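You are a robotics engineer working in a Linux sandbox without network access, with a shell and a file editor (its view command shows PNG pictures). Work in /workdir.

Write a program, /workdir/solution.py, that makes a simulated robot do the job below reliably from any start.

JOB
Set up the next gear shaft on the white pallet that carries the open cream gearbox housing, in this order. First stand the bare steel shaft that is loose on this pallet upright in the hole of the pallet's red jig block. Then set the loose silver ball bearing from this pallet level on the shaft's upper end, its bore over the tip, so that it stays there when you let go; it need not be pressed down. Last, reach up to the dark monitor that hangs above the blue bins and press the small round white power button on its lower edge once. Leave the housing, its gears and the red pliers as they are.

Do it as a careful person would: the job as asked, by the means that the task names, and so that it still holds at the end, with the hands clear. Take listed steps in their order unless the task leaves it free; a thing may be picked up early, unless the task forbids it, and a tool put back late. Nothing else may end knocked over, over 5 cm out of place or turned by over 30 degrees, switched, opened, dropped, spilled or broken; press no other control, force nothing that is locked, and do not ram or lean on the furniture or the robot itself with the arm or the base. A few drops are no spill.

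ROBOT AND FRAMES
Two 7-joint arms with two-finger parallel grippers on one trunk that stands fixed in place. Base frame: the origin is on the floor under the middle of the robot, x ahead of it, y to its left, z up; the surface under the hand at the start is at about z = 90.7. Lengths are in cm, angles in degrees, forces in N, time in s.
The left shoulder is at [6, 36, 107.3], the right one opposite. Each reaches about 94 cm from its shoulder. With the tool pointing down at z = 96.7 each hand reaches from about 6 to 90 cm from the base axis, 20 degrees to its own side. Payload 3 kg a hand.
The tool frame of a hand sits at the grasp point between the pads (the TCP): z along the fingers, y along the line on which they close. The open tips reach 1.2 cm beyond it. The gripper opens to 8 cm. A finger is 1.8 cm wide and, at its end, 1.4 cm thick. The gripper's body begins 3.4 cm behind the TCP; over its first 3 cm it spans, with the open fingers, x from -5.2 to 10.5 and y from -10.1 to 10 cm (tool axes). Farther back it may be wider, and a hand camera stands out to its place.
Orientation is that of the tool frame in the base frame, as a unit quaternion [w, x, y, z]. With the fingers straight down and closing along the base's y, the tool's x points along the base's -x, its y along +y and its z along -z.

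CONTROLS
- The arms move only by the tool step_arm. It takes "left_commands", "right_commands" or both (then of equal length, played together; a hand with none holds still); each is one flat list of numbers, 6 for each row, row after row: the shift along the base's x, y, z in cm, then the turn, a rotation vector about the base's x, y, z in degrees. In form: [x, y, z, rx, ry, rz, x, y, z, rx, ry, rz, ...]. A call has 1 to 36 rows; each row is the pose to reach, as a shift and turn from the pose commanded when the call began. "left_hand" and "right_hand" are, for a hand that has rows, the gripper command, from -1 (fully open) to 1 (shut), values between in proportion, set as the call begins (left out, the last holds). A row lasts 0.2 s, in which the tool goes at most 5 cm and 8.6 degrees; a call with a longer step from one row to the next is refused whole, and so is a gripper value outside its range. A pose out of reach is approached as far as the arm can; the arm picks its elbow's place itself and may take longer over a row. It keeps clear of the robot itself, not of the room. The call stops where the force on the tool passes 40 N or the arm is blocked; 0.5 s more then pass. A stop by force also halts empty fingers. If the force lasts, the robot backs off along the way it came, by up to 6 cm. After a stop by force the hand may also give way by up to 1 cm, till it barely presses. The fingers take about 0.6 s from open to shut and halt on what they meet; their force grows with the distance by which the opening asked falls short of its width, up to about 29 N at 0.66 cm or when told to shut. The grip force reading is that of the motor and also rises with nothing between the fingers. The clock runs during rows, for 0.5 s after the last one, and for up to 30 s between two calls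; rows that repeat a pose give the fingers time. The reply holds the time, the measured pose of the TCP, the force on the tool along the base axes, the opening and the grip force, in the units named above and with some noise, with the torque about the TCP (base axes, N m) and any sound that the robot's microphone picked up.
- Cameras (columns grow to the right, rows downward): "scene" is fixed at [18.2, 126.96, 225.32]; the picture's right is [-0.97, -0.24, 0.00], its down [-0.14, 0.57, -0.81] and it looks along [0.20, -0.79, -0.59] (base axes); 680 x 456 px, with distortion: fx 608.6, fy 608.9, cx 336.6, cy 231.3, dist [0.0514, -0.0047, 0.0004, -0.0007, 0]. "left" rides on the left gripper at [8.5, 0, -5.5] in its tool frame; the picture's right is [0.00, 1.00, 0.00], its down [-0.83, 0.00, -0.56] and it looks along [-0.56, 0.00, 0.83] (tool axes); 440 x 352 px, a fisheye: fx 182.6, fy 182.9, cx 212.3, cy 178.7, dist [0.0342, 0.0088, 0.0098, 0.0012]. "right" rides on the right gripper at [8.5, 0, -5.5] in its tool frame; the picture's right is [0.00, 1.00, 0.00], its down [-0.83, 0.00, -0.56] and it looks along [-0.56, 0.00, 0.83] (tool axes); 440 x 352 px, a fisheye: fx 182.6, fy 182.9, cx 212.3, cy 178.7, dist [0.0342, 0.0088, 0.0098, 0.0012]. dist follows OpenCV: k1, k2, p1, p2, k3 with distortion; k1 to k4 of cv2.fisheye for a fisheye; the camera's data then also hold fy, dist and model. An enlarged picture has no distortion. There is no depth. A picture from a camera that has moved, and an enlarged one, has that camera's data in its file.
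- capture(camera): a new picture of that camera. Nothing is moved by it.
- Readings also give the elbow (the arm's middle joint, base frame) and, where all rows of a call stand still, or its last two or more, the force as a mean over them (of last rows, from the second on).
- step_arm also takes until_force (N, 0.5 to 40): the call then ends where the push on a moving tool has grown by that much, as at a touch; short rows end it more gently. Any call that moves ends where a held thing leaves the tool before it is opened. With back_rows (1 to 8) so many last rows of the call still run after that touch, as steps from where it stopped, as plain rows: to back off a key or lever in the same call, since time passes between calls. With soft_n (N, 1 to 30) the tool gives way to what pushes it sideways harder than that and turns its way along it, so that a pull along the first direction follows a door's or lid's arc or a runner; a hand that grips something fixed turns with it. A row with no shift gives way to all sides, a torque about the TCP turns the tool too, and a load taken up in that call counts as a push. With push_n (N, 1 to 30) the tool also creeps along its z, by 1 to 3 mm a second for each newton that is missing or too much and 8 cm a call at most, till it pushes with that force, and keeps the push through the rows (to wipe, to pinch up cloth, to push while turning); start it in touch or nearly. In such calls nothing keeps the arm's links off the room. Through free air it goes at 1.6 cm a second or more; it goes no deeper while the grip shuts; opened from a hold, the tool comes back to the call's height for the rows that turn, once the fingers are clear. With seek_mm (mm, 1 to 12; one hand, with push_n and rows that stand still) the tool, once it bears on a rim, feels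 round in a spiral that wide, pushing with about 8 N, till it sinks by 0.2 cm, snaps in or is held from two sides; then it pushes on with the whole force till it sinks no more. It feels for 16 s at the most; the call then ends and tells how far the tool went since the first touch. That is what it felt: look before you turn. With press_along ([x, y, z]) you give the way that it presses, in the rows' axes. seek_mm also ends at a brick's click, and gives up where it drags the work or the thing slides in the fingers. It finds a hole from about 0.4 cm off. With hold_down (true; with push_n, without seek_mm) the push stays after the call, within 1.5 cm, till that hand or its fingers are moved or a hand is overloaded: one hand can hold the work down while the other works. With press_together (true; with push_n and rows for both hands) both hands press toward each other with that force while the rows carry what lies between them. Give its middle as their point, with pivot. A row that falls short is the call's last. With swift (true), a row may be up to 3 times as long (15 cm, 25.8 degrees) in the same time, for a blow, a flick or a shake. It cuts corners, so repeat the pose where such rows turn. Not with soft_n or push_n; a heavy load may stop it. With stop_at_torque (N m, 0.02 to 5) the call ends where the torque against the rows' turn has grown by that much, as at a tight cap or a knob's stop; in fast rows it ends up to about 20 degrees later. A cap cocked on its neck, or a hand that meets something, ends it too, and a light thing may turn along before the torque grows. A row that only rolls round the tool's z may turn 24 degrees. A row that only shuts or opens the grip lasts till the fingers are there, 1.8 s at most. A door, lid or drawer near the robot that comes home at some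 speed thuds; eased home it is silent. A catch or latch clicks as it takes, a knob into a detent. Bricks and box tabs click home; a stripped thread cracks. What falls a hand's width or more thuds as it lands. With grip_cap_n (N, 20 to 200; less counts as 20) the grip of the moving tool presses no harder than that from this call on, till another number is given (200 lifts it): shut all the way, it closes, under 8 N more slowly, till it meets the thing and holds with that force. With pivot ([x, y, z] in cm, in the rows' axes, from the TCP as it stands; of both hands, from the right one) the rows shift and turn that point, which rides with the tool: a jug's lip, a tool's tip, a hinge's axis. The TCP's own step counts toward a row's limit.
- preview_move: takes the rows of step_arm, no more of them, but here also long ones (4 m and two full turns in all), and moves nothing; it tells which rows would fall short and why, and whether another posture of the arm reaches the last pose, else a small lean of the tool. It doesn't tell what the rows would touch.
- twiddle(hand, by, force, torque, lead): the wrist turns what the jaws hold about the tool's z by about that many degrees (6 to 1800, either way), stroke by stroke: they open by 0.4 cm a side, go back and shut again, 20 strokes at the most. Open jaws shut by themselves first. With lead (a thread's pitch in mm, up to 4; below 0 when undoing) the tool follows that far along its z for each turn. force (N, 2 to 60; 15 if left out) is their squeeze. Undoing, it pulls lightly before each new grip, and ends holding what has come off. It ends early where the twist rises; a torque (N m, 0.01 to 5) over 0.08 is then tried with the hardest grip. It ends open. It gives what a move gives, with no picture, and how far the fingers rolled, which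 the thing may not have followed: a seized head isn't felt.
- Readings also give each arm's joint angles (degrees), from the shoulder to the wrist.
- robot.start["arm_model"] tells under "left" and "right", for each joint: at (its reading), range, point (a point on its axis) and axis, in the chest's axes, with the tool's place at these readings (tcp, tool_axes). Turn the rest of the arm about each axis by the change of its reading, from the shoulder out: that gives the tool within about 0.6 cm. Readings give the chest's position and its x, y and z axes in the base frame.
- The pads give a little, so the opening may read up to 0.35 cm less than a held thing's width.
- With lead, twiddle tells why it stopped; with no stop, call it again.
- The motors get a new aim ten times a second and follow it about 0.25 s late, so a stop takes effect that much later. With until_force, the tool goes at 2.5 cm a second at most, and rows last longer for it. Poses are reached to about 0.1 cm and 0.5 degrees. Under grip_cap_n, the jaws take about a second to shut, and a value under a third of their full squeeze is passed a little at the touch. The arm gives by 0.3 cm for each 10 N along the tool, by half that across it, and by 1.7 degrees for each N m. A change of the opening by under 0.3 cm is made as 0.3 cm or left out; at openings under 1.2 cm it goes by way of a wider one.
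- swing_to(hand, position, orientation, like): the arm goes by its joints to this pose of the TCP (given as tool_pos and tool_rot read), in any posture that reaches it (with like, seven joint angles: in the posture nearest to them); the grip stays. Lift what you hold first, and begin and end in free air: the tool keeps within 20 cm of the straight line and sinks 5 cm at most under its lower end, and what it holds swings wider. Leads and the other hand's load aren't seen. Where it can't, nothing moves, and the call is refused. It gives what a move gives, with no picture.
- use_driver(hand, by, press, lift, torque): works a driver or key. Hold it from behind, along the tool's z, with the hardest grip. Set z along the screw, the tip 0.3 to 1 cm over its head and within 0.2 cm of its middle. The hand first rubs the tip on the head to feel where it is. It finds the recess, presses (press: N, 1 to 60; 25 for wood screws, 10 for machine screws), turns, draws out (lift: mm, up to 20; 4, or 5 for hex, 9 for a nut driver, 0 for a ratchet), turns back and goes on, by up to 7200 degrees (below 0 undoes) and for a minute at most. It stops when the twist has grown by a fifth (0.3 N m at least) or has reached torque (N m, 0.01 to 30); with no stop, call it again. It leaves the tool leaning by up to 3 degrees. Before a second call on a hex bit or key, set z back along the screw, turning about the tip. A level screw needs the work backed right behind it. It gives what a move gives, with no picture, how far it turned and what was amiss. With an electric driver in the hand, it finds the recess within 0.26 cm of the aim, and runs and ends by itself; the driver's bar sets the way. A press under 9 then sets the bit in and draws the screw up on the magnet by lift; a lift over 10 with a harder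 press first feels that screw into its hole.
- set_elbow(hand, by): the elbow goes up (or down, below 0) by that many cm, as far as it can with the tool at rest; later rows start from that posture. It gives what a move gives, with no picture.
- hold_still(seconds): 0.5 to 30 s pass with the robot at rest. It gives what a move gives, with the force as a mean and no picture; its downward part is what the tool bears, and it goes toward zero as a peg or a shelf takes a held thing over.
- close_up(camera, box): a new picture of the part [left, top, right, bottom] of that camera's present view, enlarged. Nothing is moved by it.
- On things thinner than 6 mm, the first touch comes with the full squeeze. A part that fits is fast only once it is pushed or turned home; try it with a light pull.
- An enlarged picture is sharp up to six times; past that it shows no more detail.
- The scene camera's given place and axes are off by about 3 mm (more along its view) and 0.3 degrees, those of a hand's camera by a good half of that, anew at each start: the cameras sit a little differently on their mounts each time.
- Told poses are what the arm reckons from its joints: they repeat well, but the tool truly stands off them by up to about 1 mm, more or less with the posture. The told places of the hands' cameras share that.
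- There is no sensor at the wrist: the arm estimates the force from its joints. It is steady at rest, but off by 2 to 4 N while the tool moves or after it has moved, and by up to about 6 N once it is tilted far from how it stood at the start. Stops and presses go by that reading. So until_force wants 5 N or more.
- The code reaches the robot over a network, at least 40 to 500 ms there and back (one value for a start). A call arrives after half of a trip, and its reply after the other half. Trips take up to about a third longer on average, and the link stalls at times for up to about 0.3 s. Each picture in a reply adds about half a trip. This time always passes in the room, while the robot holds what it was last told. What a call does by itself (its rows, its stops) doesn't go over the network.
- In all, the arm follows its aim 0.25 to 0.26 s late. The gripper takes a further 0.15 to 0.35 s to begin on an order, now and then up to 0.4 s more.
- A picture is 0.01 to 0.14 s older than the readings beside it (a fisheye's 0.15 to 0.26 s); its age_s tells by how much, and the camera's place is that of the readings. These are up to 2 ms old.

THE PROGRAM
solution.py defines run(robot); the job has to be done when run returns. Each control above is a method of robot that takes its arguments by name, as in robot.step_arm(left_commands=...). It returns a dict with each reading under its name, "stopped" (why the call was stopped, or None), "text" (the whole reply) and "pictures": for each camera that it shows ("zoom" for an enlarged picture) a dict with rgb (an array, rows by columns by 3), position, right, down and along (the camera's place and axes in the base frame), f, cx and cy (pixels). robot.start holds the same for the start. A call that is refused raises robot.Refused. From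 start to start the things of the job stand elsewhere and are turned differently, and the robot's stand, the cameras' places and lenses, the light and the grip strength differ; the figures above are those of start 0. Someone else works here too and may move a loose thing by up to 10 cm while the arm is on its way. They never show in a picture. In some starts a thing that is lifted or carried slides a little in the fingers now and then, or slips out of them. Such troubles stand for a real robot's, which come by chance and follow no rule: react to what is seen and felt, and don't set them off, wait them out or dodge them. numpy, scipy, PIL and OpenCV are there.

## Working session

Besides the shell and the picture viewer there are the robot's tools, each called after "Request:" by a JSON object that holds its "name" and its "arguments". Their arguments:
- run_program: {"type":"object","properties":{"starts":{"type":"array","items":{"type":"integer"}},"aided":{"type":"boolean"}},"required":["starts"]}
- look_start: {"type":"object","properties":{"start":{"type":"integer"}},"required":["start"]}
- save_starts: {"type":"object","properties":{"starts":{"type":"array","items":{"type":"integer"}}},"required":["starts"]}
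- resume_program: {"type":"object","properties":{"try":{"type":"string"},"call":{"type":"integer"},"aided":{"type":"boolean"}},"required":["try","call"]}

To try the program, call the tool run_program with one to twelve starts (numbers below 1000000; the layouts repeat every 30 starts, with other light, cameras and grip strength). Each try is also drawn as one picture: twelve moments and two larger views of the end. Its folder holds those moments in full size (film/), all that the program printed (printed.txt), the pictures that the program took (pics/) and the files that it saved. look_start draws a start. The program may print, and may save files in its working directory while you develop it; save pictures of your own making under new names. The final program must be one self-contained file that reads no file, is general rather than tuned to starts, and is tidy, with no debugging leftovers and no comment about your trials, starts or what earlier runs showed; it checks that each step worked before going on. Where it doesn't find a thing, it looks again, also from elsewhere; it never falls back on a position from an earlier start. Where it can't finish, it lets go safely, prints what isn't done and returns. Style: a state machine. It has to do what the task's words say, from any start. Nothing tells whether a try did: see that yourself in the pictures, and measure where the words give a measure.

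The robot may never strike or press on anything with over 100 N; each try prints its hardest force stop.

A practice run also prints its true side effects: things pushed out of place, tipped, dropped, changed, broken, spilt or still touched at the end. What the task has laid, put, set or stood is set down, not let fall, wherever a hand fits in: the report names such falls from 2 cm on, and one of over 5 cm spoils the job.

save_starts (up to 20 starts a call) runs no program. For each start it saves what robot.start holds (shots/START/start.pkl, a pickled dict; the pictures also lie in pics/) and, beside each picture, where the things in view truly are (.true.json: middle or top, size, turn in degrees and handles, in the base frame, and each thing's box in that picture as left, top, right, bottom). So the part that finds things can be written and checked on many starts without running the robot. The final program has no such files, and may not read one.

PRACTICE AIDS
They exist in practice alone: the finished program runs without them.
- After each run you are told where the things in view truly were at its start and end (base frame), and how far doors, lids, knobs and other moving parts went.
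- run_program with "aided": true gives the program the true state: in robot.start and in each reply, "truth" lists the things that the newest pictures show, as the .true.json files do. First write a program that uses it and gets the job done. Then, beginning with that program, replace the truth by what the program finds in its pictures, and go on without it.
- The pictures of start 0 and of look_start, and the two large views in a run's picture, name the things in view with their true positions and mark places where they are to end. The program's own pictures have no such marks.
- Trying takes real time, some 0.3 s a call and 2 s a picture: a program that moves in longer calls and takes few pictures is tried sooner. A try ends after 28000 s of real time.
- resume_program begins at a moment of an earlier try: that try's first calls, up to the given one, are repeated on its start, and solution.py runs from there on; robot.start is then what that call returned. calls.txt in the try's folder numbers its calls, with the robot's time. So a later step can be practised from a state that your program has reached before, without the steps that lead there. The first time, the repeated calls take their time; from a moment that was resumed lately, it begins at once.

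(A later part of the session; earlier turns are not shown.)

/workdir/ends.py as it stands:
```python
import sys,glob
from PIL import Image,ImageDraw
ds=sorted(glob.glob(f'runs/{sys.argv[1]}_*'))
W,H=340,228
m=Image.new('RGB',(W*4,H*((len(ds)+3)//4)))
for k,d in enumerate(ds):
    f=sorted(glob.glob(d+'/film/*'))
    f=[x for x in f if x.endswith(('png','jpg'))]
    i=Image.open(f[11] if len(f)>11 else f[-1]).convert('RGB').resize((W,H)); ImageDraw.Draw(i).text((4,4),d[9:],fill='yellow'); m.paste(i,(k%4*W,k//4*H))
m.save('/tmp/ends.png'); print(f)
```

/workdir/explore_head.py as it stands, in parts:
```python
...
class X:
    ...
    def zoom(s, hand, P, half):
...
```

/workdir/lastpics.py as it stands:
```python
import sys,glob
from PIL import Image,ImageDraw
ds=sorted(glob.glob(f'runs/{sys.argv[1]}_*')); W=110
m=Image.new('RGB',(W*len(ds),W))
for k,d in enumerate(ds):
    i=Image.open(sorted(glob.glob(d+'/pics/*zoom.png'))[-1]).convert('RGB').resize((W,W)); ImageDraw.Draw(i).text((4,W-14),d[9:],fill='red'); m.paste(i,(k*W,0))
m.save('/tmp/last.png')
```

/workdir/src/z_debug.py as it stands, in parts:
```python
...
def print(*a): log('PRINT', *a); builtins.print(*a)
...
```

View /tmp/last.png

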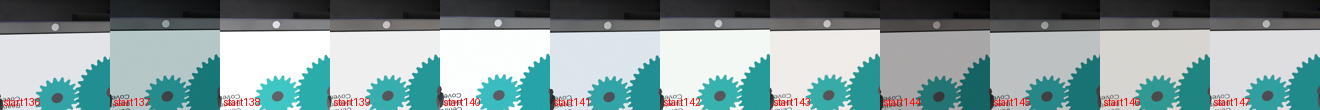

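View /tmp/ends.png

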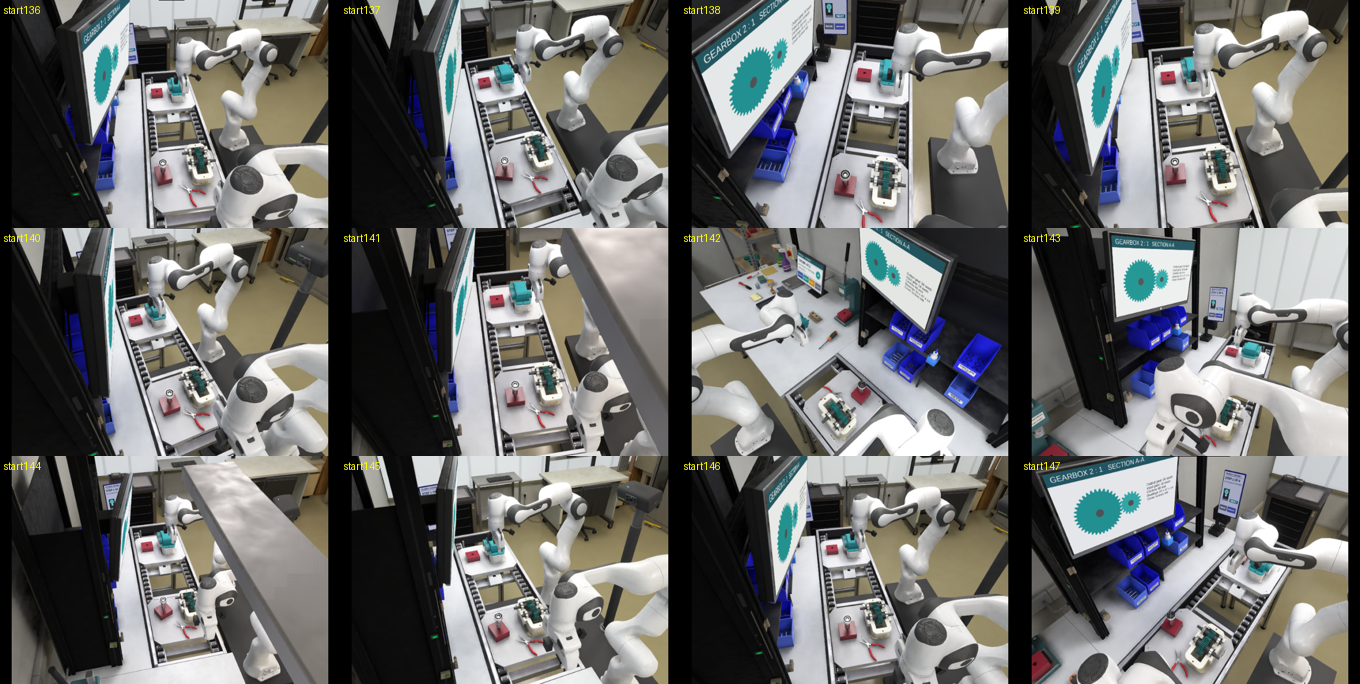

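View /tmp/strip.png

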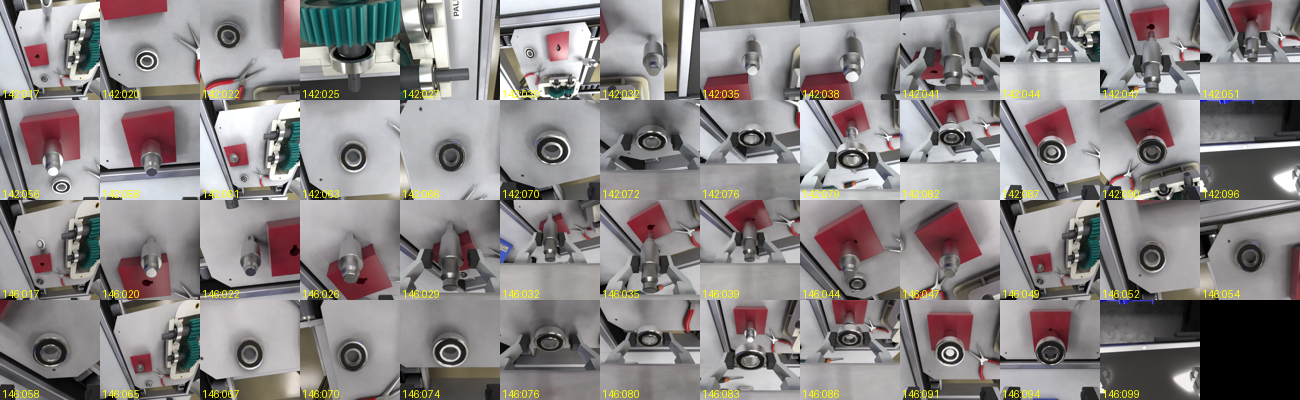

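Request:
{"name": "run_program", "arguments": {"starts": [148,149,150,151,152,153]}}

```text
start 148: the program ran to its end; ended at 220 s after 99 calls; force stops 0; side effects: none; picture: runs/045_start148/film.png
truly, at the start (base frame, cm): steel shaft middle [50.7, -7.7, 97.4], turned 140.0 degrees; near jig's hole top [61.5, -3.4, 92.8], turned -104.0 degrees; ball bearing middle [63.7, 7.7, 92.7], turned -153.0 degrees; mouth of the shaft's upper journal top [50.7, -7.7, 101.9], turned 140.0 degrees; thumb screw middle [61.5, 59.3, 100.8], turned 180.0 degrees; green acknowledge button middle [88.5, 26.4, 111.1], slid to -0.0 (shut 0.0, open 0.3); parts bin middle [94.4, -41.0, 129.4], turned -180.0 degrees; 4 mm hex driver bit middle [84.4, 19.7, 108.2], turned -180.0 degrees; 5 mm hex driver bit middle [84.4, 18.1, 108.2], turned -180.0 degrees; parts bin middle [91.9, -16.5, 129.4], turned 180.0 degrees; cross screwdriver middle [72.0, 43.0, 93.5], turned -172.0 degrees; track roller middle [63.6, -34.6, 88.0], turned to 0.0 degrees (shut 0.0, open 360.0); track roller middle [63.6, -39.2, 88.0], turned to 0.0 degrees (shut 0.0, open 360.0); track roller middle [63.6, -30.1, 88.0], turned to 0.0 degrees (shut 0.0, open 360.0); gearbox cover middle [61.5, 69.1, 102.9], turned 180.0 degrees; track roller middle [63.6, -43.7, 88.0], turned to 0.0 degrees (shut 0.0, open 360.0)
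truly, at the end (base frame, cm): steel shaft middle [61.6, -3.5, 98.2], turned 140.0 degrees; near jig's hole top [61.5, -3.4, 92.8], turned -104.0 degrees; ball bearing middle [61.6, -3.5, 103.4], turned -159.0 degrees; mouth of the shaft's upper journal top [61.6, -3.5, 102.7], turned 140.0 degrees; monitor power button middle [77.0, -2.7, 146.6], slid to -0.0 (shut 0.0, open 0.2); thumb screw middle [61.5, 59.3, 100.8], turned 180.0 degrees; track roller middle [31.0, -39.2, 88.0], turned to 0.0 degrees (shut 0.0, open 360.0); track roller middle [31.0, -34.6, 88.0], turned to 0.0 degrees (shut 0.0, open 360.0); input shaft middle [39.9, -9.3, 99.8], turned to -0.0 degrees (shut 0.0, open 360.0); small gear assembly middle [39.5, -9.3, 99.8], turned -180.0 degrees; track roller middle [31.0, -43.7, 88.0], turned to 0.0 degrees (shut 0.0, open 360.0); track roller middle [31.0, -30.1, 88.0], turned to 0.0 degrees (shut 0.0, open 360.0); track roller middle [31.0, -48.3, 88.0], turned to 0.0 degrees (shut 0.0, open 360.0); track roller middle [31.0, -25.5, 88.0], turned to 0.0 degrees (shut 0.0, open 360.0); track roller middle [31.0, 24.5, 88.0], turned to 0.0 degrees (shut 0.0, open 360.0); gearbox cover middle [41.4, -71.8, 102.9], turned -180.0 degrees
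truly, parts that move: green acknowledge button slides from 0 (shut) to 3 (open) mm: -0 at the start, -0 to -0 on the way, -0 at the end; track roller turns from 0 (shut) to 360 (open) degrees: 0 at the start, 0 to 0 on the way, 0 at the end; track roller turns from 0 (shut) to 360 (open) degrees: 0 at the start, 0 to 0 on the way, 0 at the end; track roller turns from 0 (shut) to 360 (open) degrees: 0 at the start, 0 to 0 on the way, 0 at the end; track roller turns from 0 (shut) to 360 (open) degrees: 0 at the start, 0 to 0 on the way, 0 at the end; track roller turns from 0 (shut) to 360 (open) degrees: 0 at the start, 0 to 0 on the way, 0 at the end; track roller turns from 0 (shut) to 360 (open) degrees: 0 at the start, 0 to 0 on the way, 0 at the end; input shaft turns from 0 (shut) to 360 (open) degrees: -0 at the start, -0 to -0 on the way, -0 at the end
Setback: the bearing is no longer where it was seen.

start 149: the program ran to its end; ended at 196 s after 102 calls; force stops 0; side effects: none; picture: runs/045_start149/film.png
truly, at the start (base frame, cm): steel shaft middle [49.3, -2.9, 97.4], turned 85.0 degrees; near jig's hole top [53.5, -12.4, 92.8], turned 5.0 degrees; ball bearing middle [63.4, 11.1, 92.7], turned 0.0 degrees; mouth of the shaft's upper journal top [49.3, -2.9, 101.9], turned 85.0 degrees; oil bottle cap middle [83.2, -27.2, 130.2], turned -180.0 degrees; oil bottle middle [83.2, -27.2, 126.3], turned -180.0 degrees; thumb screw middle [61.5, 59.3, 100.8], turned 180.0 degrees; parts bin middle [94.4, -41.0, 129.4], turned -180.0 degrees; 4 mm hex driver bit middle [84.4, 19.7, 108.2], turned -180.0 degrees; 5 mm hex driver bit middle [84.4, 18.1, 108.2], turned -180.0 degrees; parts bin middle [91.9, -16.5, 129.4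], turned 180.0 degrees; cross screwdriver middle [72.0, 43.0, 93.5], turned -172.0 degrees; track roller middle [63.6, -34.6, 88.0], turned to 0.0 degrees (shut 0.0, open 360.0); track roller middle [63.6, -39.2, 88.0], turned to 0.0 degrees (shut 0.0, open 360.0); track roller middle [63.6, -30.1, 88.0], turned to 0.0 degrees (shut 0.0, open 360.0); gearbox cover middle [61.5, 69.1, 102.9], turned 180.0 degrees
truly, at the end (base frame, cm): steel shaft middle [53.5, -12.4, 98.2], turned 85.0 degrees; near jig's hole top [53.5, -12.4, 92.8], turned 5.0 degrees; ball bearing middle [53.5, -12.4, 103.4], turned 0.0 degrees; mouth of the shaft's upper journal top [53.5, -12.4, 102.7], turned 85.0 degrees; monitor power button middle [77.0, -2.7, 146.6], slid to -0.0 (shut 0.0, open 0.2); thumb screw middle [61.5, 59.3, 100.8], turned 180.0 degrees; track roller middle [31.0, -39.2, 88.0], turned to 0.0 degrees (shut 0.0, open 360.0); track roller middle [31.0, -34.6, 88.0], turned to 0.0 degrees (shut 0.0, open 360.0); input shaft middle [39.9, -9.3, 99.8], turned to 0.0 degrees (shut 0.0, open 360.0); small gear assembly middle [39.5, -9.3, 99.8], turned 180.0 degrees; track roller middle [31.0, -43.7, 88.0], turned to 0.0 degrees (shut 0.0, open 360.0); track roller middle [31.0, -30.1, 88.0], turned to 0.0 degrees (shut 0.0, open 360.0); track roller middle [31.0, -48.3, 88.0], turned to 0.0 degrees (shut 0.0, open 360.0); track roller middle [31.0, -25.5, 88.0], turned to 0.0 degrees (shut 0.0, open 360.0); track roller middle [31.0, 24.5, 88.0], turned to 0.0 degrees (shut 0.0, open 360.0); gearbox cover middle [41.4, -71.8, 102.9], turned -180.0 degrees
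truly, parts that move: track roller turns from 0 (shut) to 360 (open) degrees: 0 at the start, 0 to 0 on the way, 0 at the end; track roller turns from 0 (shut) to 360 (open) degrees: 0 at the start, 0 to 0 on the way, 0 at the end; track roller turns from 0 (shut) to 360 (open) degrees: 0 at the start, 0 to 0 on the way, 0 at the end; track roller turns from 0 (shut) to 360 (open) degrees: 0 at the start, 0 to 0 on the way, 0 at the end; track roller turns from 0 (shut) to 360 (open) degrees: 0 at the start, 0 to 0 on the way, 0 at the end; input shaft turns from 0 (shut) to 360 (open) degrees: -0 at the start, -0 to -0 on the way, 0 at the end; track roller turns from 0 (shut) to 360 (open) degrees: 0 at the start, 0 to 0 on the way, 0 at the end; track roller turns from 0 (shut) to 360 (open) degrees: 0 at the start, 0 to 0 on the way, 0 at the end

start 150: the program ran to its end; ended at 189 s after 96 calls; force stops 0; side effects: none; picture: runs/045_start150/film.png
truly, at the start (base frame, cm): steel shaft middle [52.9, -10.8, 97.4], turned -112.0 degrees; near jig's hole top [49.5, -0.2, 92.8], turned 89.0 degrees; ball bearing middle [52.5, 12.6, 92.7], turned -175.0 degrees; mouth of the shaft's upper journal top [52.9, -10.8, 101.9], turned -112.0 degrees; oil bottle cap middle [78.2, -22.2, 130.2], turned -180.0 degrees; oil bottle middle [78.2, -22.2, 126.3], turned -180.0 degrees; circlip middle [87.9, -34.2, 124.4], turned 170.0 degrees; parts bin middle [89.4, -36.0, 129.4], turned -180.0 degrees; parts bin middle [86.9, -11.5, 129.4], turned 180.0 degrees; nut middle [84.5, -8.2, 124.7], turned 96.0 degrees; shaft key middle [87.1, -36.7, 104.5], turned -100.0 degrees; parts bin middle [89.4, -39.0, 108.9], turned -180.0 degrees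; thumb screw middle [56.5, 64.3, 100.8], turned 180.0 degrees; cross screwdriver middle [67.0, 48.0, 93.5], turned -172.0 degrees; shaft key middle [89.6, -36.1, 104.5], turned -88.0 degrees; press ram middle [92.5, 56.5, 121.4], slid to -0.0 (shut 0.0, open 6.1)
truly, at the end (base frame, cm): steel shaft middle [49.5, -0.1, 98.2], turned -112.0 degrees; near jig's hole top [49.5, -0.2, 92.8], turned 89.0 degrees; ball bearing middle [49.5, -0.1, 103.4], turned -175.0 degrees; mouth of the shaft's upper journal top [49.5, -0.1, 102.7], turned -112.0 degrees; monitor power button middle [72.0, 2.3, 146.6], slid to -0.0 (shut 0.0, open 0.2); gearbox cover middle [36.4, -66.8, 102.9], turned -180.0 degrees; thumb screw middle [56.5, 64.3, 100.8], turned 180.0 degrees; pliers handle middle [41.9, 17.0, 92.6], turned to 30.0 degrees (shut 0.0, open 38.0); track roller middle [58.6, -38.7, 88.0], turned to 0.0 degrees (shut 0.0, open 360.0); track roller middle [58.6, -34.2, 88.0], turned to 0.0 degrees (shut 0.0, open 360.0); track roller middle [58.6, -43.3, 88.0], turned to 0.0 degrees (shut 0.0, open 360.0); track roller middle [58.6, 29.5, 88.0], turned to 0.0 degrees (shut 0.0, open 360.0); track roller middle [58.6, -29.6, 88.0], turned to 0.0 degrees (shut 0.0, open 360.0); track roller middle [58.6, -47.8, 88.0], turned to 0.0 degrees (shut 0.0, open 360.0); circlip pliers middle [40.7, 12.8, 92.6], turned -34.0 degrees; track roller middle [26.0, -38.7, 88.0], turned to 0.0 degrees (shut 0.0, open 360.0)
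truly, parts that move: press ram slides from 0 (shut) to 61 (open) mm: -0 at the start, -0 to -0 on the way, -0 at the end; track roller turns from 0 (shut) to 360 (open) degrees: 0 at the start, 0 to 0 on the way, 0 at the end; track roller turns from 0 (shut) to 360 (open) degrees: 0 at the start, 0 to 0 on the way, 0 at the end; track roller turns from 0 (shut) to 360 (open) degrees: 0 at the start, 0 to 0 on the way, 0 at the end; track roller turns from 0 (shut) to 360 (open) degrees: 0 at the start, 0 to 0 on the way, 0 at the end; track roller turns from 0 (shut) to 360 (open) degrees: 0 at the start, 0 to 0 on the way, 0 at the end; track roller turns from 0 (shut) to 360 (open) degrees: 0 at the start, 0 to 0 on the way, 0 at the end; track roller turns from 0 (shut) to 360 (open) degrees: 0 at the start, 0 to 0 on the way, 0 at the end

start 151: the program ran to its end; ended at 208 s after 86 calls; force stops 0; side effects: none; picture: runs/045_start151/film.png
truly, at the start (base frame, cm): steel shaft middle [62.0, -17.0, 97.4], turned -148.0 degrees; near jig's hole top [60.8, -2.1, 92.8], turned 5.0 degrees; ball bearing middle [62.0, 7.9, 92.7], turned -176.0 degrees; mouth of the shaft's upper journal top [62.0, -17.0, 101.9], turned -148.0 degrees; thumb screw middle [61.5, 54.3, 100.8], turned 180.0 degrees; washer middle [86.7, -13.0, 124.4], turned -120.0 degrees; parts bin middle [91.9, -21.5, 129.4], turned 180.0 degrees; parts bin middle [94.4, -46.0, 129.4], turned -180.0 degrees; green acknowledge button middle [88.5, 21.4, 111.1], slid to -0.0 (shut 0.0, open 0.3); gearbox cover middle [61.5, 64.1, 102.9], turned 180.0 degrees; cross screwdriver middle [72.0, 38.0, 93.5], turned -172.0 degrees; 4 mm hex driver bit middle [84.4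, 14.7, 108.2], turned -180.0 degrees; input shaft middle [39.9, -14.3, 99.8], turned to -0.0 degrees (shut 0.0, open 360.0); small gear assembly middle [39.5, -14.3, 99.8], turned -180.0 degrees; 5 mm hex driver bit middle [84.4, 13.1, 108.2], turned -180.0 degrees; press ram middle [97.5, 46.5, 121.4], slid to -0.0 (shut 0.0, open 6.1)
truly, at the end (base frame, cm): steel shaft middle [60.8, -2.1, 98.2], turned -148.0 degrees; near jig's hole top [60.8, -2.1, 92.8], turned 5.0 degrees; ball bearing middle [60.8, -2.1, 103.4], turned -176.0 degrees; mouth of the shaft's upper journal top [60.8, -2.1, 102.7], turned -148.0 degrees; monitor power button middle [77.0, -7.7, 146.6], slid to -0.0 (shut 0.0, open 0.2); thumb screw middle [61.5, 54.3, 100.8], turned 180.0 degrees; input shaft middle [39.9, -14.3, 99.8], turned to -0.0 degrees (shut 0.0, open 360.0); small gear assembly middle [39.5, -14.3, 99.8], turned 180.0 degrees; track roller middle [31.0, -39.6, 88.0], turned to 0.0 degrees (shut 0.0, open 360.0); track roller middle [31.0, -35.1, 88.0], turned to 0.0 degrees (shut 0.0, open 360.0); track roller middle [31.0, -44.2, 88.0], turned to 0.0 degrees (shut 0.0, open 360.0); track roller middle [31.0, -30.5, 88.0], turned to 0.0 degrees (shut 0.0, open 360.0); gearbox cover middle [61.5, 64.1, 102.9], turned 180.0 degrees; track roller middle [31.0, -48.7, 88.0], turned to 0.0 degrees (shut 0.0, open 360.0); large gear assembly middle [39.5, -7.7, 99.8], turned 180.0 degrees; output shaft middle [39.4, -7.7, 99.8], turned to -0.0 degrees (shut 0.0, open 360.0)
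truly, parts that move: green acknowledge button slides from 0 (shut) to 3 (open) mm: -0 at the start, -0 to -0 on the way, -0 at the end; input shaft turns from 0 (shut) to 360 (open) degrees: -0 at the start, -0 to -0 on the way, -0 at the end; press ram slides from 0 (shut) to 61 (open) mm: -0 at the start, -0 to -0 on the way, -0 at the end; track roller turns from 0 (shut) to 360 (open) degrees: 0 at the start, 0 to 0 on the way, 0 at the end; track roller turns from 0 (shut) to 360 (open) degrees: 0 at the start, 0 to 0 on the way, 0 at the end; track roller turns from 0 (shut) to 360 (open) degrees: 0 at the start, 0 to 0 on the way, 0 at the end; track roller turns from 0 (shut) to 360 (open) degrees: 0 at the start, 0 to 0 on the way, 0 at the end; track roller turns from 0 (shut) to 360 (open) degrees: 0 at the start, 0 to 0 on the way, 0 at the end

start 152: the program ran to its end; ended at 205 s after 108 calls; force stops 0; side effects: none; picture: runs/045_start152/film.png
truly, at the start (base frame, cm): steel shaft middle [49.6, -9.2, 97.4], turned 145.0 degrees; near jig's hole top [57.8, -3.8, 92.8], turned 179.0 degrees; ball bearing middle [58.9, 7.5, 92.7], turned -28.0 degrees; mouth of the shaft's upper journal top [49.7, -9.2, 101.9], turned 145.0 degrees; oil bottle middle [83.2, -27.2, 126.3], turned -180.0 degrees; thumb screw middle [61.5, 59.3, 100.8], turned 180.0 degrees; parts bin middle [94.4, -41.0, 129.4], turned -180.0 degrees; parts bin middle [91.9, -16.5, 129.4], turned 180.0 degrees; cross screwdriver middle [72.0, 43.0, 93.5], turned -172.0 degrees; track roller middle [63.6, -34.6, 88.0], turned to 0.0 degrees (shut 0.0, open 360.0); track roller middle [63.6, -39.2, 88.0], turned to 0.0 degrees (shut 0.0, open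 360.0); track roller middle [63.6, -30.1, 88.0], turned to 0.0 degrees (shut 0.0, open 360.0); gearbox cover middle [61.5, 69.1, 102.9], turned 180.0 degrees; track roller middle [63.6, -43.7, 88.0], turned to 0.0 degrees (shut 0.0, open 360.0); press ram middle [97.5, 51.5, 121.4], slid to -0.0 (shut 0.0, open 6.1); track roller middle [63.6, -25.5, 88.0], turned to 0.0 degrees (shut 0.0, open 360.0)
truly, at the end (base frame, cm): steel shaft middle [57.8, -3.8, 98.2], turned 145.0 degrees; near jig's hole top [57.8, -3.8, 92.8], turned 179.0 degrees; ball bearing middle [57.8, -3.8, 103.4], turned -28.0 degrees; mouth of the shaft's upper journal top [57.8, -3.8, 102.7], turned 145.0 degrees; monitor power button middle [77.0, -2.7, 146.6], slid to -0.0 (shut 0.0, open 0.2); thumb screw middle [61.5, 59.3, 100.8], turned 180.0 degrees; track roller middle [31.0, -39.2, 88.0], turned to 0.0 degrees (shut 0.0, open 360.0); track roller middle [31.0, -34.6, 88.0], turned to 0.0 degrees (shut 0.0, open 360.0); input shaft middle [39.7, -9.3, 99.8], turned to 0.2 degrees (shut 0.0, open 360.0); small gear assembly middle [39.3, -9.3, 99.8], turned 180.0 degrees; track roller middle [31.0, -43.7, 88.0], turned to 0.0 degrees (shut 0.0, open 360.0); track roller middle [31.0, -30.1, 88.0], turned to 0.0 degrees (shut 0.0, open 360.0); track roller middle [31.0, -48.3, 88.0], turned to 0.0 degrees (shut 0.0, open 360.0); track roller middle [31.0, -25.5, 88.0], turned to 0.0 degrees (shut 0.0, open 360.0); track roller middle [31.0, 24.5, 88.0], turned to 0.0 degrees (shut 0.0, open 360.0); gearbox cover middle [41.4, -71.8, 102.9], turned -180.0 degrees
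truly, parts that move: track roller turns from 0 (shut) to 360 (open) degrees: 0 at the start, 0 to 0 on the way, 0 at the end; track roller turns from 0 (shut) to 360 (open) degrees: 0 at the start, 0 to 0 on the way, 0 at the end; track roller turns from 0 (shut) to 360 (open) degrees: 0 at the start, 0 to 0 on the way, 0 at the end; track roller turns from 0 (shut) to 360 (open) degrees: 0 at the start, 0 to 0 on the way, 0 at the end; press ram slides from 0 (shut) to 61 (open) mm: -0 at the start, -0 to -0 on the way, -0 at the end; track roller turns from 0 (shut) to 360 (open) degrees: 0 at the start, 0 to 0 on the way, 0 at the end; track roller turns from 0 (shut) to 360 (open) degrees: 0 at the start, 0 to 0 on the way, 0 at the end; track roller turns from 0 (shut) to 360 (open) degrees: 0 at the start, 0 to 0 on the way, 0 at the end
Setback: the screen is still dark.

start 153: the program ran to its end; ended at 165 s after 86 calls; force stops 0; side effects: none; picture: runs/045_start153/film.png
truly, at the start (base frame, cm): steel shaft middle [50.8, -13.1, 97.4], turned -154.0 degrees; near jig's hole top [61.3, -6.1, 92.8], turned -73.0 degrees; ball bearing middle [59.6, 9.6, 92.7], turned 139.0 degrees; mouth of the shaft's upper journal top [50.8, -13.1, 101.9], turned -154.0 degrees; oil bottle cap middle [83.2, -27.2, 130.2], turned -180.0 degrees; oil bottle middle [83.2, -27.2, 126.3], turned -180.0 degrees; thumb screw middle [61.5, 59.3, 100.8], turned 180.0 degrees; green acknowledge button middle [88.5, 26.4, 111.1], slid to -0.0 (shut 0.0, open 0.3); parts bin middle [94.4, -41.0, 129.4], turned -180.0 degrees; parts bin middle [91.9, -16.5, 129.4], turned 180.0 degrees; cross screwdriver middle [72.0, 43.0, 93.5], turned -172.0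 degrees; track roller middle [63.6, -34.6, 88.0], turned to 0.0 degrees (shut 0.0, open 360.0); track roller middle [63.6, -39.2, 88.0], turned to 0.0 degrees (shut 0.0, open 360.0); track roller middle [63.6, -30.1, 88.0], turned to 0.0 degrees (shut 0.0, open 360.0); gearbox cover middle [61.5, 69.1, 102.9], turned 180.0 degrees; track roller middle [63.6, -43.7, 88.0], turned to 0.0 degrees (shut 0.0, open 360.0)
truly, at the end (base frame, cm): steel shaft middle [61.3, -6.1, 98.2], turned -154.0 degrees; near jig's hole top [61.3, -6.1, 92.8], turned -73.0 degrees; ball bearing middle [61.3, -6.1, 103.4], turned 134.0 degrees; mouth of the shaft's upper journal top [61.3, -6.1, 102.7], turned -154.0 degrees; monitor power button middle [77.0, -2.7, 146.6], slid to -0.0 (shut 0.0, open 0.2); thumb screw middle [61.5, 59.3, 100.8], turned 180.0 degrees; track roller middle [31.0, -39.2, 88.0], turned to 0.0 degrees (shut 0.0, open 360.0); track roller middle [31.0, -34.6, 88.0], turned to 0.0 degrees (shut 0.0, open 360.0); input shaft middle [39.9, -9.3, 99.8], turned to -0.0 degrees (shut 0.0, open 360.0); small gear assembly middle [39.5, -9.3, 99.8], turned -180.0 degrees; track roller middle [31.0, -43.7, 88.0], turned to 0.0 degrees (shut 0.0, open 360.0); track roller middle [31.0, -30.1, 88.0], turned to 0.0 degrees (shut 0.0, open 360.0); track roller middle [31.0, -48.3, 88.0], turned to 0.0 degrees (shut 0.0, open 360.0); track roller middle [31.0, -25.5, 88.0], turned to 0.0 degrees (shut 0.0, open 360.0); track roller middle [31.0, 24.5, 88.0], turned to 0.0 degrees (shut 0.0, open 360.0); gearbox cover middle [41.4, -71.8, 102.9], turned -180.0 degrees
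truly, parts that move: green acknowledge button slides from 0 (shut) to 3 (open) mm: -0 at the start, -0 to -0 on the way, -0 at the end; track roller turns from 0 (shut) to 360 (open) degrees: 0 at the start, 0 to 0 on the way, 0 at the end; track roller turns from 0 (shut) to 360 (open) degrees: 0 at the start, 0 to 0 on the way, 0 at the end; track roller turns from 0 (shut) to 360 (open) degrees: 0 at the start, 0 to 0 on the way, 0 at the end; track roller turns from 0 (shut) to 360 (open) degrees: 0 at the start, 0 to 0 on the way, 0 at the end; track roller turns from 0 (shut) to 360 (open) degrees: 0 at the start, 0 to 0 on the way, 0 at the end; track roller turns from 0 (shut) to 360 (open) degrees: 0 at the start, 0 to 0 on the way, 0 at the end; input shaft turns from 0 (shut) to 360 (open) degrees: -0 at the start, -0 to -0 on the way, -0 at the end
```

```bash
cd /workdir && python3 lastpics.py 045; python3 ends.py 045 >/dev/null; python3 - <<'P'
import glob,re
from PIL import Image
a,b=Image.open('/tmp/last.png'),Image.open('/tmp/ends.png')
m=Image.new('RGB',(max(a.width,b.width),a.height+b.height)); m.paste(a,(0,0)); m.paste(b,(0,a.height)); m.save('/tmp/both.png')
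for d in sorted(glob.glob('/workdir/runs/045_*')):
    s=''.join('s' if 'step_arm' in l else 'L' if 'close_up' in l else 'w' for l in open(d+'/calls.txt') if l[0].isdigit())
    print(d[-3:],re.sub(r's+',lambda m:str(len(m.group())),s).replace('L',' '))
P
md5sum solution.py final_candidate_3.py; md5sum runs/04[345]_*/solution.py | cut -c1-32 | sort | uniq -c
```

```text
148 3 1 1 1 1 1 1 1 2 1 2 1 2 3 1 1 1 1 2 1 3 1 1 2 1 2 1 2 3 1 3 1 1 1 1 6 5
149 3 1 1 1 1 1 1 1 2 1 2 1 2 3 1 1 4 1 1 1 1 1 2 1 2 1 2 3 1 6 1 1 1 1 1 6 5
150 3 1 1 1 1 1 1 1 1 1 1 1 1 2 1 2 1 2 3 1 1 1 1 2 1 2 1 2 3 1 3 1 1 1 1 6 5
151 3 1 1 1 1 1 1 1 2 1 2 1 2 3 1 1 1 1 2 1 2 1 2 3 1 3 1 1 1 1 6 5
152 3 1 1 1 1 1 1 1 2 1 2 1 2 3 1 1 1 1 2 1 2 1 2 3 1 3 1 1 1 1 6 6 1 1 1 1 6 5
153 3 1 1 1 1 1 1 1 2 1 2 1 2 3 1 1 1 1 2 1 2 1 2 3 1 3 1 1 1 1 6 5
fe86e85a6c936a1ac993d453dc975582  solution.py
fe86e85a6c936a1ac993d453dc975582  final_candidate_3.py
     30 fe86e85a6c936a1ac993d453dc975582
```

View /tmp/both.png

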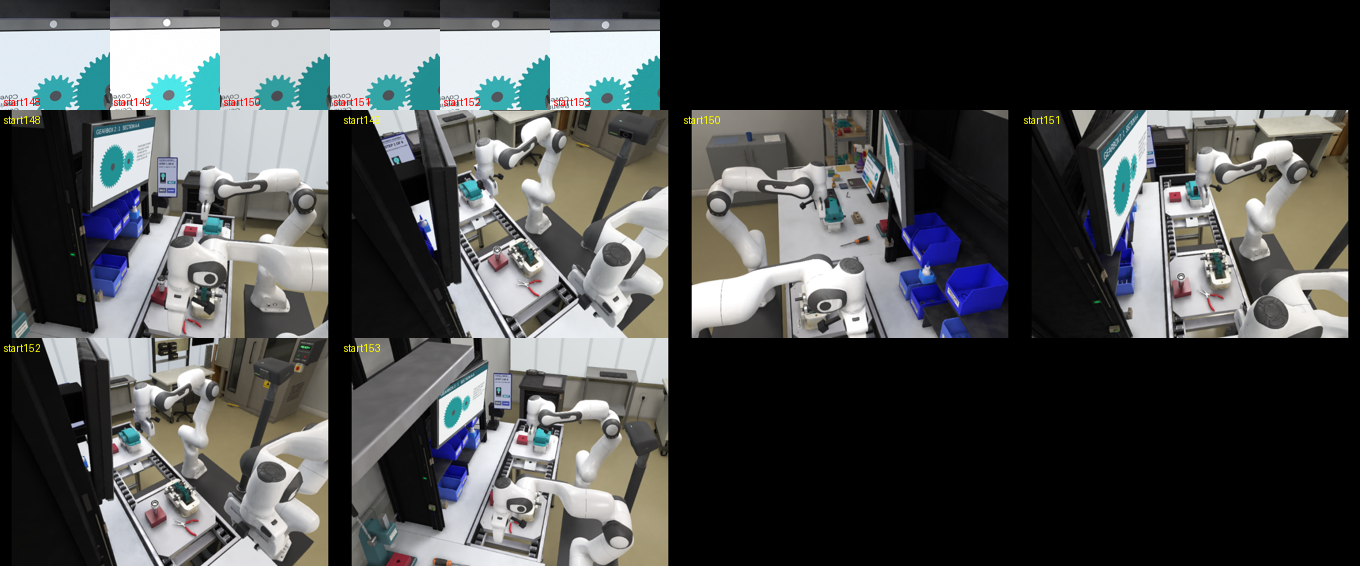

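```bash
cd /workdir; sed -n 70,90p runs/045_start152/calls.txt; cat > solution.py <<'P'
def run(robot):
    print("\n".join(l for l in robot.start["text"].split("\n") if not l.startswith(("left", "chest")))[:900])
P
```

```text
70 130.3 s close_up
71 132.3 s step_arm
72 132.4 s close_up
73 134.1 s step_arm
74 134.2 s close_up
75 139.1 s step_arm
76 140.8 s step_arm
77 142.8 s step_arm
78 146.3 s step_arm
79 147.7 s step_arm
80 152.5 s step_arm
81 152.6 s close_up
82 154.2 s step_arm
83 156.2 s step_arm
84 159.0 s step_arm
85 160.2 s step_arm
86 162.2 s step_arm
87 165.6 s step_arm
88 165.7 s close_up
89 169.7 s step_arm
90 169.8 s close_up
```

Request:
{"name": "resume_program", "arguments": {"try": "045_start152", "call": 78}}

```text
start 152: the program ran to its end; ended at 146 s after 0 calls; force stops 0; side effects: none; picture: runs/046_start152/film.png
truly, at the start (base frame, cm): steel shaft middle [49.6, -9.2, 97.4], turned 145.0 degrees; near jig's hole top [57.8, -3.8, 92.8], turned 179.0 degrees; ball bearing middle [58.9, 7.5, 92.7], turned -28.0 degrees; mouth of the shaft's upper journal top [49.7, -9.2, 101.9], turned 145.0 degrees; oil bottle middle [83.2, -27.2, 126.3], turned -180.0 degrees; thumb screw middle [61.5, 59.3, 100.8], turned 180.0 degrees; parts bin middle [94.4, -41.0, 129.4], turned -180.0 degrees; parts bin middle [91.9, -16.5, 129.4], turned 180.0 degrees; cross screwdriver middle [72.0, 43.0, 93.5], turned -172.0 degrees; track roller middle [63.6, -34.6, 88.0], turned to 0.0 degrees (shut 0.0, open 360.0); track roller middle [63.6, -39.2, 88.0], turned to 0.0 degrees (shut 0.0, open 360.0); track roller middle [63.6, -30.1, 88.0], turned to 0.0 degrees (shut 0.0, open 360.0); gearbox cover middle [61.5, 69.1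, 102.9], turned 180.0 degrees; track roller middle [63.6, -43.7, 88.0], turned to 0.0 degrees (shut 0.0, open 360.0); press ram middle [97.5, 51.5, 121.4], slid to -0.0 (shut 0.0, open 6.1); track roller middle [63.6, -25.5, 88.0], turned to 0.0 degrees (shut 0.0, open 360.0)
truly, at the end (base frame, cm): steel shaft middle [57.8, -3.8, 98.2], turned 145.0 degrees; near jig's hole top [57.8, -3.8, 92.8], turned 179.0 degrees; ball bearing middle [57.8, -3.8, 103.4], turned -28.0 degrees; mouth of the shaft's upper journal top [57.8, -3.8, 102.7], turned 145.0 degrees; parts bin middle [91.9, -5.0, 129.4], turned -180.0 degrees; parts bin middle [91.9, -16.5, 129.4], turned 180.0 degrees; washer middle [94.7, -4.8, 124.7], turned 30.0 degrees; washer middle [94.7, -2.2, 124.7], turned 0.0 degrees; washer middle [94.7, -7.9, 124.7], turned 60.0 degrees; oil bottle middle [83.2, -27.2, 126.3], turned -180.0 degrees; washer middle [97.3, -5.2, 124.7], turned -60.0 degrees; washer middle [97.4, -1.9, 124.7], turned -90.0 degrees; washer middle [97.5, -7.9, 124.7], turned -30.0 degrees; nut middle [94.7, -19.9, 124.7], turned -19.0 degrees; thumb screw middle [61.5, 59.3, 100.8], turned 180.0 degrees; track roller middle [31.0, 24.5, 88.0], turned to 0.0 degrees (shut 0.0, open 360.0)
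truly, parts that move: track roller turns from 0 (shut) to 360 (open) degrees: 0 at the start, 0 to 0 on the way, 0 at the end; track roller turns from 0 (shut) to 360 (open) degrees: 0 at the start, 0 to 0 on the way, 0 at the end; track roller turns from 0 (shut) to 360 (open) degrees: 0 at the start, 0 to 0 on the way, 0 at the end; track roller turns from 0 (shut) to 360 (open) degrees: 0 at the start, 0 to 0 on the way, 0 at the end; press ram slides from 0 (shut) to 61 (open) mm: -0 at the start, -0 to -0 on the way, -0 at the end; track roller turns from 0 (shut) to 360 (open) degrees: 0 at the start, 0 to 0 on the way, 0 at the end; track roller turns from 0 (shut) to 360 (open) degrees: 0 at the start, 0 to 0 on the way, 0 at the end; track roller turns from 0 (shut) to 360 (open) degrees: 0 at the start, 0 to 0 on the way, 0 at the end
clock: 146.3
right_tool_pos: [71.68, -4.32, 141.81]
right_tool_rot: [0.424, 0.341, 0.757, 0.362]
right_contact_force: [-0.8, -0.9, -0.9]
right_moment: [0.15, -0.26, -0.03]
right_opening: 7.99
right_gripper_force: 0.1
right_joint angles: [-16.0, 8.3, 44.6, 88.3, -38.8, 21.7, 100.6]
right_elbow: [17.61, -33.31, 137.68]
right joints allow a turn about the tool's z of: [20.0, -320.0]
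a touch in row 10; it went on from row 16
heard: click
```

```bash
cd /workdir && cp final_candidate_3.py solution.py && md5sum solution.py
```

```text
fe86e85a6c936a1ac993d453dc975582  solution.py
```

```bash
cd /workdir && python3 - <<'P'
import glob
from PIL import Image,ImageDraw
fs=sorted(glob.glob('runs/045_start152/pics/*zoom.png'))[-9:]; W=150
m=Image.new('RGB',(W*9,W))
for k,f in enumerate(fs):
    i=Image.open(f).convert('RGB').resize((W,W)); ImageDraw.Draw(i).text((2,W-12),f.split('/')[-1][:3],fill='red'); m.paste(i,(k*W,0))
m.save('/tmp/p152.png')
P
```

```text
(no output)
```

View /tmp/p152.png

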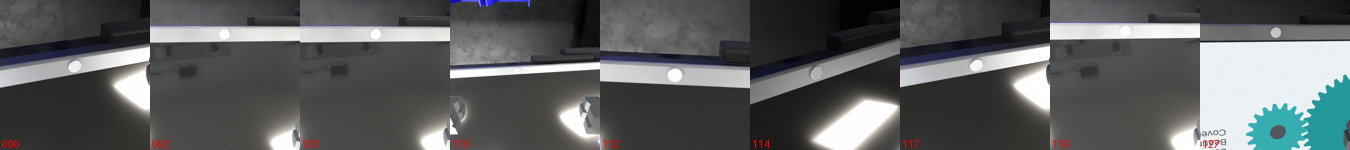

